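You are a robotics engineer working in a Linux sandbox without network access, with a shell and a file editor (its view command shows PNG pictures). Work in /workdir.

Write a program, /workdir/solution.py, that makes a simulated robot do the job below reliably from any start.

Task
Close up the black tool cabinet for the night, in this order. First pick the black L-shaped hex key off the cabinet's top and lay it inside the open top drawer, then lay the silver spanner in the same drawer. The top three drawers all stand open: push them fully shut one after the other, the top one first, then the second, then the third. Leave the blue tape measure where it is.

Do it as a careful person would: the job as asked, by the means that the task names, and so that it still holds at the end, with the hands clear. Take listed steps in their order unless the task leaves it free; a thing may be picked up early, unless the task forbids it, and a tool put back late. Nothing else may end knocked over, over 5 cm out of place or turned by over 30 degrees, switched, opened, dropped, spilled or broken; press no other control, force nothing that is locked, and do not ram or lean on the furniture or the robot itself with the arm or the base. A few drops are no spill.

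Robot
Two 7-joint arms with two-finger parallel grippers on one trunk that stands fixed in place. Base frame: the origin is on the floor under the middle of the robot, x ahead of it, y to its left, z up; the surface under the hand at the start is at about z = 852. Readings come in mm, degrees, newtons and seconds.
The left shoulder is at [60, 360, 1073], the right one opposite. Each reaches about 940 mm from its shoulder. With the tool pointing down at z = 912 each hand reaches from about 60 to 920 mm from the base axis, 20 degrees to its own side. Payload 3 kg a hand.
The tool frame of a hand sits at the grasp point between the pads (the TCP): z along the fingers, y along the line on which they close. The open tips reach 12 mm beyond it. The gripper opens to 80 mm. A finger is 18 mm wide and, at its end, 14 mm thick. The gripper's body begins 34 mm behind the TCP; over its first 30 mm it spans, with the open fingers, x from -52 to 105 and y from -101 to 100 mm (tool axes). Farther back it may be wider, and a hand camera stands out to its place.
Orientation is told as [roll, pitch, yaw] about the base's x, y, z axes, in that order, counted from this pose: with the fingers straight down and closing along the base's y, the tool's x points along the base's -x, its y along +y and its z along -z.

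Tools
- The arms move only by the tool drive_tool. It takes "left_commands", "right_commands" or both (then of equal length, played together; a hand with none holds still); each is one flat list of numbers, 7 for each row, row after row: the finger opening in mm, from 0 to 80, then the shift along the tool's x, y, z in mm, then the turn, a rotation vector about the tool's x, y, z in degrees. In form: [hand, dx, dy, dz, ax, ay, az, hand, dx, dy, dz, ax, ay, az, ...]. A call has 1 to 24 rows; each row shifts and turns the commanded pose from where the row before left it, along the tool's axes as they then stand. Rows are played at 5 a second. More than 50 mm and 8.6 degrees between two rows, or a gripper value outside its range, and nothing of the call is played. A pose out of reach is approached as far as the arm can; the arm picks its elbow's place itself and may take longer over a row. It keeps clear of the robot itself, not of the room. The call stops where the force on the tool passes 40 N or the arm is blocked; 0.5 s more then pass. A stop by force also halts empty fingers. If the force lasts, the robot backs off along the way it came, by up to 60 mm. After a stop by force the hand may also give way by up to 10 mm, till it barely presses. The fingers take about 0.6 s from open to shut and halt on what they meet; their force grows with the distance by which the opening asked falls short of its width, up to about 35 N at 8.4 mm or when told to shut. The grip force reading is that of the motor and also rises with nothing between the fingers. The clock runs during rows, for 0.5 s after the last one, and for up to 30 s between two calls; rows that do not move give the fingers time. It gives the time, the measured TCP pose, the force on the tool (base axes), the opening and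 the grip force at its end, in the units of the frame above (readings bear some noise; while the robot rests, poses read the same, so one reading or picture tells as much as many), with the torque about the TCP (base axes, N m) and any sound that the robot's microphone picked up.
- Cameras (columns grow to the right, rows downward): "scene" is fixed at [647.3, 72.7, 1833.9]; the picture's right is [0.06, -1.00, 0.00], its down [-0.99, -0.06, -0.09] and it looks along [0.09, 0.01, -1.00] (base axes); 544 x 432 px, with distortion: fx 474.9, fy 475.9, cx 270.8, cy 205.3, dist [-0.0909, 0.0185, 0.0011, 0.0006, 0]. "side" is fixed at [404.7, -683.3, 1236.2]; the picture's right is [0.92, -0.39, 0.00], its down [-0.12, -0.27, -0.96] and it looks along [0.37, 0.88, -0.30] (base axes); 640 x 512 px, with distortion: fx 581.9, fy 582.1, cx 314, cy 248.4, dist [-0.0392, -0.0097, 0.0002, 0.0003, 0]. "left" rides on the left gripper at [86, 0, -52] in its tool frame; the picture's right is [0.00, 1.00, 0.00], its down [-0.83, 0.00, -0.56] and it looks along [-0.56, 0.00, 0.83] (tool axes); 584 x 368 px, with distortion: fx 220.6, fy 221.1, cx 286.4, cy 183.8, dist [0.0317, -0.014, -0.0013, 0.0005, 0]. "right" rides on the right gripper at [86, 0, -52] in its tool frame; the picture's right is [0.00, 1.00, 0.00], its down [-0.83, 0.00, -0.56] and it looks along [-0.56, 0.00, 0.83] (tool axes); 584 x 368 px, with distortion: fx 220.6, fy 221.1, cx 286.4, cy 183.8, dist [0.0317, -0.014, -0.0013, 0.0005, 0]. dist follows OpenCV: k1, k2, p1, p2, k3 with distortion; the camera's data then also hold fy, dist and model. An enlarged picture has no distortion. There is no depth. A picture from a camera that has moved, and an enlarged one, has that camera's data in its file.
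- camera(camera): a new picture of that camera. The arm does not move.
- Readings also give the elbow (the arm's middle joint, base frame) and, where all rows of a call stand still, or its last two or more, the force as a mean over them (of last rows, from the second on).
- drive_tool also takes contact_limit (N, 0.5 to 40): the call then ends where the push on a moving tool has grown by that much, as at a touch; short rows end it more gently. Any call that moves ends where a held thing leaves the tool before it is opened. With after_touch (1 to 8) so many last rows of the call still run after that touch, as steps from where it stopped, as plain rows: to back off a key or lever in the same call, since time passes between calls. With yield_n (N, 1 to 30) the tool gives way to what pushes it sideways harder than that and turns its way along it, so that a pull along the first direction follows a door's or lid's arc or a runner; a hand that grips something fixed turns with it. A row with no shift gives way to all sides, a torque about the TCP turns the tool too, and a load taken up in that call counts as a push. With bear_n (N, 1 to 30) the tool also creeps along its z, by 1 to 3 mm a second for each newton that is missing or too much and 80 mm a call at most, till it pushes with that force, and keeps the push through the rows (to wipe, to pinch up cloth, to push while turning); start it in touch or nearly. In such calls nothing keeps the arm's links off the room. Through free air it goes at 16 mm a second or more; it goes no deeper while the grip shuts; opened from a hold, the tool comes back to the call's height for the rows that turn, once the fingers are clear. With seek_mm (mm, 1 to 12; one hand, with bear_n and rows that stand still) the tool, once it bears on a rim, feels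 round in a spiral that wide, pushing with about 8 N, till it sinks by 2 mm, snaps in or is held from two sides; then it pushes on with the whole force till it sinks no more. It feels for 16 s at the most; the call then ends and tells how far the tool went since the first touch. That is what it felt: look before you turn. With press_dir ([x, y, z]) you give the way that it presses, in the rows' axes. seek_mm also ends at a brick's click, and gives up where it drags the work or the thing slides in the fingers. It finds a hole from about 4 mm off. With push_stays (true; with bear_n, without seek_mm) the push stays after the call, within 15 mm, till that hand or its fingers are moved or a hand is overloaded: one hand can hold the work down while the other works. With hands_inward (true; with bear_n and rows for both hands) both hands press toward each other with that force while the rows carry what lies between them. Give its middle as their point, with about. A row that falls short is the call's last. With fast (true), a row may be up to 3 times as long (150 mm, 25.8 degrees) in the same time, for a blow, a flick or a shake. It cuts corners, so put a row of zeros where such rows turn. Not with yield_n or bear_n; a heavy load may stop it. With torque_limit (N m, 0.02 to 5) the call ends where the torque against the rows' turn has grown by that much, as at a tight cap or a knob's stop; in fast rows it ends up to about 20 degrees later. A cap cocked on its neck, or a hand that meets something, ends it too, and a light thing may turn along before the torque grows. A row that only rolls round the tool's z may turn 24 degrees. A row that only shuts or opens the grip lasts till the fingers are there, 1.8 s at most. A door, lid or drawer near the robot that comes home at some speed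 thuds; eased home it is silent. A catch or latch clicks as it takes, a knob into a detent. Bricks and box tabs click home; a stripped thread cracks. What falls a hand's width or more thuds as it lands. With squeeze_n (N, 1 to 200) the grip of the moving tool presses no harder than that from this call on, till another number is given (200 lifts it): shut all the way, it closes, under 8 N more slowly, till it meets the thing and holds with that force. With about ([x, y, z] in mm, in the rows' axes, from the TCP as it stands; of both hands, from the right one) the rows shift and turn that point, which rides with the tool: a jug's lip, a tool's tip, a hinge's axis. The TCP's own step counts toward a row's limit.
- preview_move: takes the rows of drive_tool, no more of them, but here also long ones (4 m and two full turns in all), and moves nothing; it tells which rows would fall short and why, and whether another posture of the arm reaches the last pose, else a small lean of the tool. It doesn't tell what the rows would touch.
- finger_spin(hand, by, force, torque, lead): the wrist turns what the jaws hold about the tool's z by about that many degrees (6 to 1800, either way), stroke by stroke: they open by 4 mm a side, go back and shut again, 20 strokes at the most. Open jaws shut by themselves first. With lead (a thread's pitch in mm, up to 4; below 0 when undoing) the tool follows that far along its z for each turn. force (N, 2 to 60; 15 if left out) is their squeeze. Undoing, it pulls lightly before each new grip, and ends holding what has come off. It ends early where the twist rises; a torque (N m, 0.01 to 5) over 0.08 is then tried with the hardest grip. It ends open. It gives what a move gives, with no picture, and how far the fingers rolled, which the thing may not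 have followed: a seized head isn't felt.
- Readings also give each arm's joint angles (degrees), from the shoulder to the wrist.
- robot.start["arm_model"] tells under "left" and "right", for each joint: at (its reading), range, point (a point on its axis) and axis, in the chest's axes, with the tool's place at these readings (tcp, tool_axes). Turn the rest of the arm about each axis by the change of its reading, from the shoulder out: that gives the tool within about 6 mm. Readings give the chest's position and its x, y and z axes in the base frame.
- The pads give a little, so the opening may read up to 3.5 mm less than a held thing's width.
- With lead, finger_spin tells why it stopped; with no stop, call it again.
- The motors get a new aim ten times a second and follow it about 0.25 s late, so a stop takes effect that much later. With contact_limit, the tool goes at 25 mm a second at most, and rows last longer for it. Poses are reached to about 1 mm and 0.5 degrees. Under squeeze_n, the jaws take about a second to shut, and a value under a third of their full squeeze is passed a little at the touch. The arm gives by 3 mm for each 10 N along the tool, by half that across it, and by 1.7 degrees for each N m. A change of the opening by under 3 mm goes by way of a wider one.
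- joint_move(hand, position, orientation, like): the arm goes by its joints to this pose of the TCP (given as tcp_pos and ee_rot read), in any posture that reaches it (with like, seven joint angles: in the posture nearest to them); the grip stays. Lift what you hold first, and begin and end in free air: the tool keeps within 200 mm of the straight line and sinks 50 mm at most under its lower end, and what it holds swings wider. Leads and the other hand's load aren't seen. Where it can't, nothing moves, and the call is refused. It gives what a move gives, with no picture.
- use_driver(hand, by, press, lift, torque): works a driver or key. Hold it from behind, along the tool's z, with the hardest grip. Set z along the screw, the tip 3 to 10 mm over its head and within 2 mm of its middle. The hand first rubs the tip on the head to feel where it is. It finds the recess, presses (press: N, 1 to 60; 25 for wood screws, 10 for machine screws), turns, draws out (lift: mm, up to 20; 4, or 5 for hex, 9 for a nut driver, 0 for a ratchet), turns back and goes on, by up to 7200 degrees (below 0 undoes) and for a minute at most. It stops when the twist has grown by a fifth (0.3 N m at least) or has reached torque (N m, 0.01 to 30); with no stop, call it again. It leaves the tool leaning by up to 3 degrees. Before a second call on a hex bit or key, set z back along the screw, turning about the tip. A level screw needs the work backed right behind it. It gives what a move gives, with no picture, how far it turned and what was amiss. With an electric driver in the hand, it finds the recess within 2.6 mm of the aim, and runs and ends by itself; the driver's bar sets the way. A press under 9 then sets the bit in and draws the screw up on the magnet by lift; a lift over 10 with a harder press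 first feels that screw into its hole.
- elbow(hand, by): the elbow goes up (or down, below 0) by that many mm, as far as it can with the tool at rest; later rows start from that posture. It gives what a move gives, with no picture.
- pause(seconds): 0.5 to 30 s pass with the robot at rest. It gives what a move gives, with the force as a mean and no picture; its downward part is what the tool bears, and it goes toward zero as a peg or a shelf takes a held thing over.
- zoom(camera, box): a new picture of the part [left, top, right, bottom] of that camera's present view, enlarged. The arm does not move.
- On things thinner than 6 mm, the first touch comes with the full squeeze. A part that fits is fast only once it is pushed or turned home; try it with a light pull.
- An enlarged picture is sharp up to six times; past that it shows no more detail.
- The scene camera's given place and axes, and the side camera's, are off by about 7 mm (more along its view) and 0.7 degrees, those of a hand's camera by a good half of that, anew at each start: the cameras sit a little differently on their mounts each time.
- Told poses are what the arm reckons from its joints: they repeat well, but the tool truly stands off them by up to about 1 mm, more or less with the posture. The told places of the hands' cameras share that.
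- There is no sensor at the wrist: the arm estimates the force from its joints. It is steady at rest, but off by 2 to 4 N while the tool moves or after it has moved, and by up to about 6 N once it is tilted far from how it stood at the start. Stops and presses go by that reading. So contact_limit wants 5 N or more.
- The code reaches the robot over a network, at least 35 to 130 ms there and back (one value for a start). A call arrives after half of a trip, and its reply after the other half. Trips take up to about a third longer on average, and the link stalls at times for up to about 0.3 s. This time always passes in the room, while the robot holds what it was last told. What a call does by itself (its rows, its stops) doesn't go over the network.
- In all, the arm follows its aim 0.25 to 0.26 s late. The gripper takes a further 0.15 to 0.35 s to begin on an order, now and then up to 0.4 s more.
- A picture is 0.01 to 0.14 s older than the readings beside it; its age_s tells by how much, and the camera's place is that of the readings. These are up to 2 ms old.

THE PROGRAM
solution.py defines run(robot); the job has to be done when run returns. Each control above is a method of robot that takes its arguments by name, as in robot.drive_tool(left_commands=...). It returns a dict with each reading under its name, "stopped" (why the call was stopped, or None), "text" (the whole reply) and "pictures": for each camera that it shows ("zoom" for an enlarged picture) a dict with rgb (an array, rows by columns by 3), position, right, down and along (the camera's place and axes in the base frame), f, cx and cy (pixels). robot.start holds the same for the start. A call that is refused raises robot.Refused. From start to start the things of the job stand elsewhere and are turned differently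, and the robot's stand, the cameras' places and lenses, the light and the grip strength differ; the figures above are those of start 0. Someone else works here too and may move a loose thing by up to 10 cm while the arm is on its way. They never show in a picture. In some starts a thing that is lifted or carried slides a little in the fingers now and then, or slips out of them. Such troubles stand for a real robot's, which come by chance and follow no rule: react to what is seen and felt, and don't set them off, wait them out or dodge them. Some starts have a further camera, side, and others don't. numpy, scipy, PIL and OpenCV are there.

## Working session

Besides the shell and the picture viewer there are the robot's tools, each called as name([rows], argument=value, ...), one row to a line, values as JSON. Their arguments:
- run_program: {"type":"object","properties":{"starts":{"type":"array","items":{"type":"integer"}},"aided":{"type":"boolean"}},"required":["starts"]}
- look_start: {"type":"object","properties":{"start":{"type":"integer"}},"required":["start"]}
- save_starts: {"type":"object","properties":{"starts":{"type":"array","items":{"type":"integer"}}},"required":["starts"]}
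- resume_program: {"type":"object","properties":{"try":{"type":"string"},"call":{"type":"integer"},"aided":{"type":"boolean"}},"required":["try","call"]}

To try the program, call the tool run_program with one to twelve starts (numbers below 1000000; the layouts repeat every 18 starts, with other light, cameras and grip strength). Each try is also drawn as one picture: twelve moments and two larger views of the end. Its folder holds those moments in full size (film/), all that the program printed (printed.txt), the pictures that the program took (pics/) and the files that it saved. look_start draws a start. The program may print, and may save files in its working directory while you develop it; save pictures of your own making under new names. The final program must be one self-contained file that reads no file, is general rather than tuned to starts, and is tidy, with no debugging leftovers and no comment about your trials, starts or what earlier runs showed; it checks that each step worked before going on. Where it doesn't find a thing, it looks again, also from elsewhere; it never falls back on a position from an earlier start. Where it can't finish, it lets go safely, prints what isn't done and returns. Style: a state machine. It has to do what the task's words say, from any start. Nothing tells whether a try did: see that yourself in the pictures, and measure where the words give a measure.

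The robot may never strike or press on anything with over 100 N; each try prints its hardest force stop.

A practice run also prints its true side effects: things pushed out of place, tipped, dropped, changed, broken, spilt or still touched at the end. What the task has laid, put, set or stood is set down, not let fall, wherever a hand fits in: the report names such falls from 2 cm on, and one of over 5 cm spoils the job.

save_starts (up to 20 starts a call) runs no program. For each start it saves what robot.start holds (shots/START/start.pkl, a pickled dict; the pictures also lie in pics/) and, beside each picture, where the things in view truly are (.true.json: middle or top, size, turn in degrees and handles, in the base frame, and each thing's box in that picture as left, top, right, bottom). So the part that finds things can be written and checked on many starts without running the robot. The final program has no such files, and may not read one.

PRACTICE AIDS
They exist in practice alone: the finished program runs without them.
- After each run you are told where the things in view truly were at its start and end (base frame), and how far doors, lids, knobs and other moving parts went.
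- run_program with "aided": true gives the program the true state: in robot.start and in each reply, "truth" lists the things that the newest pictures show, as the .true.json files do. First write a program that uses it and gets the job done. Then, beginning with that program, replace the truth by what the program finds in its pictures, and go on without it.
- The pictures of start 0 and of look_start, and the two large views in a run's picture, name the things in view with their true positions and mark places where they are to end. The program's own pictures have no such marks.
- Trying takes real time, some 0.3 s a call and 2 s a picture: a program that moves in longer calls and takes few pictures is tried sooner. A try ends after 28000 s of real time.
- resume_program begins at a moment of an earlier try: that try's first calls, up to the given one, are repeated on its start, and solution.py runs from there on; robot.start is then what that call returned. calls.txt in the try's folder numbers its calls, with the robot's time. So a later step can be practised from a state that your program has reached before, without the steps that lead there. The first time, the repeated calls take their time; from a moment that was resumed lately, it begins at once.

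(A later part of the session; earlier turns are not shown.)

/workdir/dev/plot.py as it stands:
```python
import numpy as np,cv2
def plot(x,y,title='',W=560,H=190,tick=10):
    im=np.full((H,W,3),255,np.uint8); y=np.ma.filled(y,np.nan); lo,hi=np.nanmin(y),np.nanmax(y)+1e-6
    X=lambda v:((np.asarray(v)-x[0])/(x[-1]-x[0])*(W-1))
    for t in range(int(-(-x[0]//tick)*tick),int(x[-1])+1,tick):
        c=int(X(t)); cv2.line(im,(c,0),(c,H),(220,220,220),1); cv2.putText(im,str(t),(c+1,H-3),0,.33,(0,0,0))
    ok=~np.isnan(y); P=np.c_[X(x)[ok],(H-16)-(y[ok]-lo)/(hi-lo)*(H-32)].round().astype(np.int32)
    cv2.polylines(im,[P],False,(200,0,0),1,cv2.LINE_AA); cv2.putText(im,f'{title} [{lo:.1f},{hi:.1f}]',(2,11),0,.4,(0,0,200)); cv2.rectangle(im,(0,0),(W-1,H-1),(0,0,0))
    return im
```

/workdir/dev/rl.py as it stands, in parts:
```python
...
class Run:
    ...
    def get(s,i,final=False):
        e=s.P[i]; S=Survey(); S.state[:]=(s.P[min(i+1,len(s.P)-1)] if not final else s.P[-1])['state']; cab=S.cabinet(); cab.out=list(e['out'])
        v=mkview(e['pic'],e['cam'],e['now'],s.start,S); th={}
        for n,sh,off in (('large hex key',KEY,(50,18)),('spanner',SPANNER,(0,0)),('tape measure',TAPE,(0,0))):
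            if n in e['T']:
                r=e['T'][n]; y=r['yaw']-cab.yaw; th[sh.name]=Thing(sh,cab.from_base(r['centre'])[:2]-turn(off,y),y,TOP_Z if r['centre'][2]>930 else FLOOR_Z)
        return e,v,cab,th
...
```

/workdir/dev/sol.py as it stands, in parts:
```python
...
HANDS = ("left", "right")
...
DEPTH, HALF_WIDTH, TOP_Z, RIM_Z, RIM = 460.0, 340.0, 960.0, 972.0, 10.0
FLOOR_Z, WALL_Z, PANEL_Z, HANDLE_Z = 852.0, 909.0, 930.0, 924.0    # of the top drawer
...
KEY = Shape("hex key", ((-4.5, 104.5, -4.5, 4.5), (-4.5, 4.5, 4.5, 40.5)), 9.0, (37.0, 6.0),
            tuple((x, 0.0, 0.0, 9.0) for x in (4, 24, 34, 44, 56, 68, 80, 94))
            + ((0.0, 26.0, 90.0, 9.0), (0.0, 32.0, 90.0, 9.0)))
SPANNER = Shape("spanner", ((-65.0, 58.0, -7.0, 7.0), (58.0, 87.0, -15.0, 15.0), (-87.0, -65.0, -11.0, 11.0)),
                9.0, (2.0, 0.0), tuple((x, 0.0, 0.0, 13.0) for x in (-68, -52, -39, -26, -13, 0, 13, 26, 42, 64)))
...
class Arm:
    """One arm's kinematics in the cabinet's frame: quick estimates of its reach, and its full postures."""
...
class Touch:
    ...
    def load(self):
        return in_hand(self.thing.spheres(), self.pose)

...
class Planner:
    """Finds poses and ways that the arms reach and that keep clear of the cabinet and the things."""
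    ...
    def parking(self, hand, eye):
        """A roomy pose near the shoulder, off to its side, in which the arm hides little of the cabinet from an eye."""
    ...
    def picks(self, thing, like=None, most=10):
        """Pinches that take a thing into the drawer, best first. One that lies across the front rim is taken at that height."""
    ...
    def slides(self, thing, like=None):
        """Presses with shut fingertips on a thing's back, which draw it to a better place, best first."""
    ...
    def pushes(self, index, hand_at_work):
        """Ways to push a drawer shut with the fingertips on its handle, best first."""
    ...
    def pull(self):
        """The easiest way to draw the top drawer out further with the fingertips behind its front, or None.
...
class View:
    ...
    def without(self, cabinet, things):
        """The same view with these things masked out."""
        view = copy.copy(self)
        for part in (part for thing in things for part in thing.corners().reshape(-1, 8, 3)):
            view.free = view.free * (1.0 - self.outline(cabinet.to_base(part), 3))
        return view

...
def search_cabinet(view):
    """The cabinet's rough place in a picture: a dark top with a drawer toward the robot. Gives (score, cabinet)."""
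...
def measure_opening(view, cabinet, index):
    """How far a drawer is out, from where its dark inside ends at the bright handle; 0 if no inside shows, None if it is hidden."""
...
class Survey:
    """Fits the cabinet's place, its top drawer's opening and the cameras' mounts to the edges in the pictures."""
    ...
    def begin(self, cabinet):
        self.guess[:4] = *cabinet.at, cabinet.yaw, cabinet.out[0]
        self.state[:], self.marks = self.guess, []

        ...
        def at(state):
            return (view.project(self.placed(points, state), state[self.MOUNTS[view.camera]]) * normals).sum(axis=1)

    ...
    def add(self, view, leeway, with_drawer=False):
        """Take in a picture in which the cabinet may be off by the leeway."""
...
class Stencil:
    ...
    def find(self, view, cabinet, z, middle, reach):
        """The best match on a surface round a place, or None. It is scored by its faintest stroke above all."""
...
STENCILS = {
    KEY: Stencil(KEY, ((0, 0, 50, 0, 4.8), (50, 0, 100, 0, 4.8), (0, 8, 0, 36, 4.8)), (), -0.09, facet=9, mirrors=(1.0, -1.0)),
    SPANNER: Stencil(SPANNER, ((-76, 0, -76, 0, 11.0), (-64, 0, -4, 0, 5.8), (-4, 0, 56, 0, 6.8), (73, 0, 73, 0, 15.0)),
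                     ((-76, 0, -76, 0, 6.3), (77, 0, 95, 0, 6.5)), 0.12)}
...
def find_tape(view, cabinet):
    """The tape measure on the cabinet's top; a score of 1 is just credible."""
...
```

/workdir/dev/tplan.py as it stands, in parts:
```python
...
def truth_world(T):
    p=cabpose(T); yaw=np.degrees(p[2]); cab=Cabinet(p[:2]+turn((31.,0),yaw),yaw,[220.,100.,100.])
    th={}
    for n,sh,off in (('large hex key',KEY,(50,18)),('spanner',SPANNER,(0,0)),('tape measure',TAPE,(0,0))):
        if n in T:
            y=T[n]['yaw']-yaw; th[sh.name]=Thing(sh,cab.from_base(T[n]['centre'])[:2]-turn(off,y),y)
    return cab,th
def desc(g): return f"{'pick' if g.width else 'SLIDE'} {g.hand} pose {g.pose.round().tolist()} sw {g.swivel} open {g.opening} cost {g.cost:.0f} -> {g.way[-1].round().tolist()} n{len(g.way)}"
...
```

```bash
cd /workdir/dev; awk 'length>120 {print FILENAME":"FNR": "$0}' src/*.py
```

```text
src/10_geom.py:113:         return [[*self.spot(((x0 + x1) / 2, (y0 + y1) / 2)), self.z + half, (x1 - x0) / 2, (y1 - y0) / 2, half, self.yaw]
src/10_geom.py:198:             return (crossing[..., 0] > a0 + 2.0) & (crossing[..., 0] < a1 - 2.0) & (np.abs(crossing[..., 1]) < half - 2.0)
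src/10_geom.py:202:                            for area in ((RIM, DEPTH - RIM, HALF_WIDTH - RIM), (-100.0, 0.0, HALF_DRAWER - 20.0))], axis=0)
src/10_geom.py:227:                 *(box(0.0, DEPTH, side * (HALF_WIDTH - RIM), side * HALF_WIDTH, TOP_Z - 20.0, RIM_Z + 1.0) for side in (-1, 1)),
src/10_geom.py:275:         turns = Rotation.from_rotvec(self.axes[:7] * (np.asarray(joints) - self.home)[:, None], degrees=True).as_matrix()
src/20_plan.py:7: PRESSES = ((0.0, -6.0), (0.0, 0.0), (0.0, 6.0), (-20.0, 9.0),              # a pitch, and the tool's x of the tip's contact
src/20_plan.py:157:                 found.append((elbow[1] + 0.02 * abs(arm.stretch(pose) - 550.0) + 0.02 * abs(arm.twist(pose)), hand, pose, elbow[0]))
src/20_plan.py:202:         """Pinches that take a thing into the drawer, best first. One that lies across the front rim is taken at that height."""
src/20_plan.py:303:         depths = np.arange(45.0, 260.0, 20.0) if thing.z == TOP_Z else np.arange(-60.0, 60.0 - self.cabinet.out[0], -15.0)
src/20_plan.py:317:                         + 0.6 * max(0.0, 55.0 - clearance(ball, around)) + 0.15 * max(0.0, 130.0 - clearance(ball, tall))
src/20_plan.py:330:         havens = sorted(((cost + 0.5 * thing.strays(there, spot), there) for cost, there in havens), key=lambda each: each[0])
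src/20_plan.py:349:         shut = Cabinet(self.cabinet.at, self.cabinet.yaw, [0.0 if i == index else each for i, each in enumerate(self.cabinet.out)])
src/20_plan.py:351:         for arm, b, yaw, first, last in itertools.product(self.arms.values(), np.arange(-200.0, 201.0, 50.0), (0.0, -12.0, 12.0),
src/20_plan.py:361:                              + 0.8 * max(0.0, 20.0 - room) + 0.3 * max(0.0, 10.0 - bend) + 6.0 * (arm.hand != hand_at_work)
src/20_plan.py:375:             if clearance(columns, cabinet.drawer_solids(0)) < 0.0 or not Planner(cabinet, self.arms, []).pushes(0, None):
src/20_plan.py:382:                 elbow = self.passable(hand, poses[:2], 0.0) and self.arms[hand].allows(poses[2]) and self.elbow(hand, poses)
src/30_view.py:3: FINGER_HULL = np.array([(x, y, z) for x in (-11.0, 11.0) for y, z in ((-1, 13), (15, 13), (-1, -7), (33, -24), (40, -40), (8, -40))])
src/30_view.py:33:         local = ((points - self.position) @ self.axes.T - mount[:3]) @ Rotation.from_rotvec(mount[3:], degrees=True).as_matrix()
src/30_view.py:54:             self.free *= 1.0 - self.outline(position + ((FINGER_HULL + (0.0, gap / 2, 0.0)) * (1.0, side, 1.0)) @ axes.T, 3)
src/30_view.py:72:                 cv2.circle(self.free, np.round(pixel).astype(int).tolist(), int(self.focal[0] * slant * (radius + 12.0) / depth), 0.0, -1)
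src/30_view.py:77:     return cv2.remap(image, pixels.reshape(len(pixels), -1, 2), None, cv2.INTER_LINEAR).reshape(pixels.shape[:-1] + image.shape[2:])
src/30_view.py:126:     top_slopes, low_slopes = (chart.slopes(sample(light, pixels), sample(view.free, pixels), 0.9, 0.025) / 0.025 for pixels in (top, low))
src/30_view.py:128:     dark = ((1.0 - np.clip((sample(light, top) - darkest - 0.25) / 0.12, 0.0, 4.0)) * sample(view.free, top)).astype(np.float32)
src/30_view.py:131:         (along, across), (low_along, low_across) = (chart.turned_slopes(slopes, yaw) for slopes in (top_slopes, low_slopes))
src/32_survey.py:2:     """How far a drawer is out, from where its dark inside ends at the bright handle; 0 if no inside shows, None if it is hidden."""
src/32_survey.py:4:     overhangs = [(0.0, RIM_Z)] + [(-HANDLE, HANDLE_Z - upper * DRAWER_STEP - down) for upper in range(index) for down in (0.0, LIP)]
src/32_survey.py:7:     pixels = view.project(cabinet.to_base(np.stack(np.broadcast_arrays(-outs[:, None], np.arange(-280.0, 281.0, 5.0), z), axis=-1)))
src/32_survey.py:71:             ridges = [(HANDLE_ROOT, PANEL_Z, 1.0), (PANEL - 3.0, PANEL_Z, 0.0)] if eye[0] > PANEL - out else [(HANDLE_ROOT, HANDLE_Z, 1.0)]
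src/32_survey.py:100:         free = cv2.erode(sample(view.free if on_cabinet else np.ones_like(view.free), grid).min(axis=1), np.ones((1, 9))) > 0.99
src/32_survey.py:104:         changes = np.stack(np.meshgrid(*(np.linspace(-reach, reach, count) for reach, count in ranges.values())), axis=-1)
src/32_survey.py:105:         tried = np.clip(np.round(2.0 * changes.reshape(-1, len(ranges)) @ rates[:, list(ranges)].T).astype(np.int16) + 80, 6, 154)
src/32_survey.py:109:         found = (top > 0.035 * profile[rows, peak]) & (top > before) & (top >= after) & (np.minimum(before, after) > 0.0)
src/32_survey.py:112:         target = here + self.BLEED + offsets[peak] + 0.25 * (before - after) / np.minimum(before - 2.0 * top + after, -1e-6)
src/32_survey.py:121:         here, rates, target, spread = (np.concatenate(part) for part in zip(*((*self.across(*mark[:3]), *mark[3:]) for mark in self.marks)))
src/32_survey.py:125:             change = np.linalg.solve(system, rates.T @ (weights * (target - here)) + (self.guess - self.state) / self.SPREAD ** 2)
src/32_survey.py:136:                 self.match(view, view.fingers, {i: (3.5 * share * max(self.doubt[i], 0.4), 21) for i in range(first, first + 3)})
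src/34_things.py:9:         self.shape, self.tone, self.least, self.facet, self.mirrors = shape, np.sign(contrast), abs(contrast), facet, mirrors
src/34_things.py:32:         known = ((sample(view.free, pixels) > 0.99) & cabinet.shows(points, cabinet.from_base(view.position))).astype(np.float32)
src/34_things.py:49:             cells = np.round(turn((self.points - self.shape.balance) * (1.0, mirror), yaw) / (2.0 * chart.cell)).astype(int) + half
src/34_things.py:69:         return [6.0 * np.tanh((tones[body & seen].mean() - max(tones[flank & seen].mean() for flank in flanks)) / (6.0 * self.least))
src/34_things.py:83:                                 options={"initial_simplex": np.r_[[[-0.5] * 3], 2.0 * np.eye(3)], "xatol": 0.1, "fatol": 1.0}).x)
src/34_things.py:107:     KEY: Stencil(KEY, ((0, 0, 50, 0, 4.8), (50, 0, 100, 0, 4.8), (0, 8, 0, 36, 4.8)), (), -0.09, facet=9, mirrors=(1.0, -1.0)),
src/34_things.py:116:         return [(radius * np.cos(angle) - 2.5, side * y, 33.0 + radius * np.sin(angle)) for radius, y in rings for angle in angles]
src/34_things.py:119:     for blue, points in ((1.0, drum((25.5, -15.0), (24.5, -18.0))), (0.0, drum((26.0, -15.0), (32.5, -10.0), (32.5, 10.0), (26.0, 15.0))),
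src/34_things.py:121:                          (1.0, [(x, y, height) for x, height in ((13.0, 66.0), (24.0, 66.0), (29.0, 56.0)) for y in (-7.0, 7.0)])):
src/34_things.py:138:     blue = (np.clip((blue - np.median(sample(blue, pixels)[known]) - 0.12) / 0.25, 0.0, 1.0) * view.free).astype(np.float32)
src/40_rig.py:46:         spheres = np.r_[self.arms[hand].links(self.joints(hand)), carried(np.r_[BODY, finger_spheres(self.gap(hand))], self.pose(hand))]
src/40_rig.py:89:                 return self.call("joint_move", hand=hand, position=self.cabinet.to_base(pose[:3]).tolist(), like=joints.tolist(),
src/40_rig.py:90:                                  orientation=Rotation.from_matrix(axes @ TOOL_DOWN).as_euler("xyz", degrees=True).tolist())["stopped"]
src/45_eyes.py:27:         return self.view("scene", self.rig.robot.zoom(camera="scene", box=[*low.tolist(), *high.tolist()])["pictures"]["zoom"])
src/50_job.py:27:     VISITS = {State.LOCATE: 1 + len(LOOKOUTS), State.SURVEY: 3, State.SEEK: 14, State.APPROACH: 30, State.AIM: 40, State.SHUT: 4}
src/50_job.py:53:             print("The three drawers are shut.", *(self.mishaps or ["The hex key and the spanner are laid in the top one."]))
src/50_job.py:150:         stands = self.planner().stands((hand, np.array([a, b, TRAVEL_Z - 10.0, -SIDE[hand] * yaw, 0.0])) for hand in HANDS
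src/50_job.py:151:                                        for a, yaw in ((0.0, 155.0), (30.0, 125.0)) for b in (-240.0, -150.0, -50.0, 50.0, 150.0, 240.0))
src/50_job.py:173:                 (hand, np.array([a - back, b, TRAVEL_Z + 20.0, yaw, 34.0])) for hand in HANDS for yaw in (135.0, 180.0, 225.0)))
src/50_job.py:232:             self.eyes.things[touch.thing.shape] = touch.thing.moved(touch.pose[:2], end[:2] - touch.pose[:2], end[3] - touch.pose[3])
src/50_job.py:283:         found = any(self.eyes.scan(view, shape, z, place, 230.0) for z in (TOP_Z, FLOOR_Z)[::1 if place[0] > 0.0 else -1])
src/50_job.py:322:             if not self.eyes.scan(self.eyes.close_up(-self.rig.cabinet.out[0], 0.0, FLOOR_Z), laid.shape, FLOOR_Z, laid.middle, 200.0):
src/50_job.py:339:         if not self.travel(hand, push.pose(push.length), push.swivel, 0.0) or not self.rig.reaches(hand, push.stations[1:]):
```

```bash
cd /workdir/dev; cp -r src src_v19; cat tfind.py | head -30; cat > snap.py <<'E'
from rl import *
from tplan import truth_world, desc, load
import sol
out=[]
for name,idx in (('019_start4',(0,1,3,4,6,10,12,13)),('018_start5',(0,1,2,3)),('017_start3',(0,2,17,18,62,63,64))):
    R=Run(name)
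    for i in idx:
        e,v,cab,th=R.get(i)
        if e['tag']=='LOCATE':
            s,c=search_cabinet(v); out.append((name,i,round(s,4),c.at.round(3).tolist(),c.yaw,measure_opening(v,c,0)))
            S=Survey(); c.out[0]=220.; S.begin(c); S.add(v,20.,True); out.append(S.state.round(4).tolist()); continue
        if e['tag'] in('SHUT','INSPECT'): out.append([measure_opening(v,cab,k) for k in range(3)]); continue
        S=Survey(); S.state[:]=e['state']; S.guess[:4]=S.state[:4]; S.add(v.without(cab,th.values()),10.,e['tag']=='SURVEY'); out.append(S.state.round(4).tolist())
        t=find_tape(v,cab); out.append(t and (t.at.round(3).tolist(),t.yaw,round(t.score,4)))
        for sh in (KEY,SPANNER):
            for z,m in ((TOP_Z,(150,0)),(FLOOR_Z,(-100,0))):
                t=STENCILS[sh].find(v,cab,z,m,260.); out.append(t and (t.at.round(3).tolist(),round(t.yaw,3),round(t.score,4)))
for s in (2,3,5,13):
    d,T=load(s); cab,th=truth_world(T); arms={h:Arm(h,d,cab) for h in HANDS}
    for n in ('hex key','spanner'):
        P=Planner(cab,arms,[t for k,t in th.items() if k!=n]); g=P.picks(th[n]) or P.slides(th[n]); out.append([desc(x) for x in g])
    P=Planner(cab,arms,[]); out.append(str(P.pushes(0,'left'))); out.append(str(P.pull())); out.append(str(P.parking('left',np.array([0,0,1800.]))))
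open(sys.argv[1],'w').write('\n'.join(map(str,out)))
E
time python3 snap.py snap_a.txt; wc snap_a.txt
```

```text
from tsee import *
def terr(t,th):
    if t is None: return 'None'
    r=th.get(t.shape.name)
    return f"{t.score:.1f} "+(f"[{' '.join(f'{x:.1f}' for x in turn(t.middle-r.middle,-r.yaw))} {wrap(t.yaw-r.yaw):.1f} m{t.mirror:.0f}]" if r else f'@{t.at.round()} {t.yaw:.0f}')
def scan(v,cab,z,mid,reach):
    out=[]; t=find_tape(v,cab); out.append(t)
    if t and t.score>1: v.free*=1-v.outline(cab.to_base(t.corners()),4)
    t=STENCILS[SPANNER].find(v,cab,z,mid,reach); out.append(t)
    if t and t.score>1:
        for k in range(3): v.free*=1-v.outline(cab.to_base(t.corners()[8*k:8*k+8]),3)
    out.append(STENCILS[KEY].find(v,cab,z,mid,reach)); return out
if __name__=='__main__':
    for s in range(int(sys.argv[1]),58,2):
        d,T=load(s); cab,th=truth_world(T); S=Survey(); v=mkview(d['pictures']['scene'],'scene',d,d,S); sc,c=search_cabinet(v)
        o=measure_opening(v,c,0); c.out[0]=o or 220.; S.begin(c); S.add(v,20.,True); t0=time.time()
        r=scan(v,S.cabinet(),TOP_Z,(230,0),340)
        print(s,' | '.join(terr(t,th) for t in r),f'{time.time()-t0:.1f}s')
  106  2015 15455 snap_a.txt
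real	0m38.086s
user	0m39.760s
sys	0m1.291s
```

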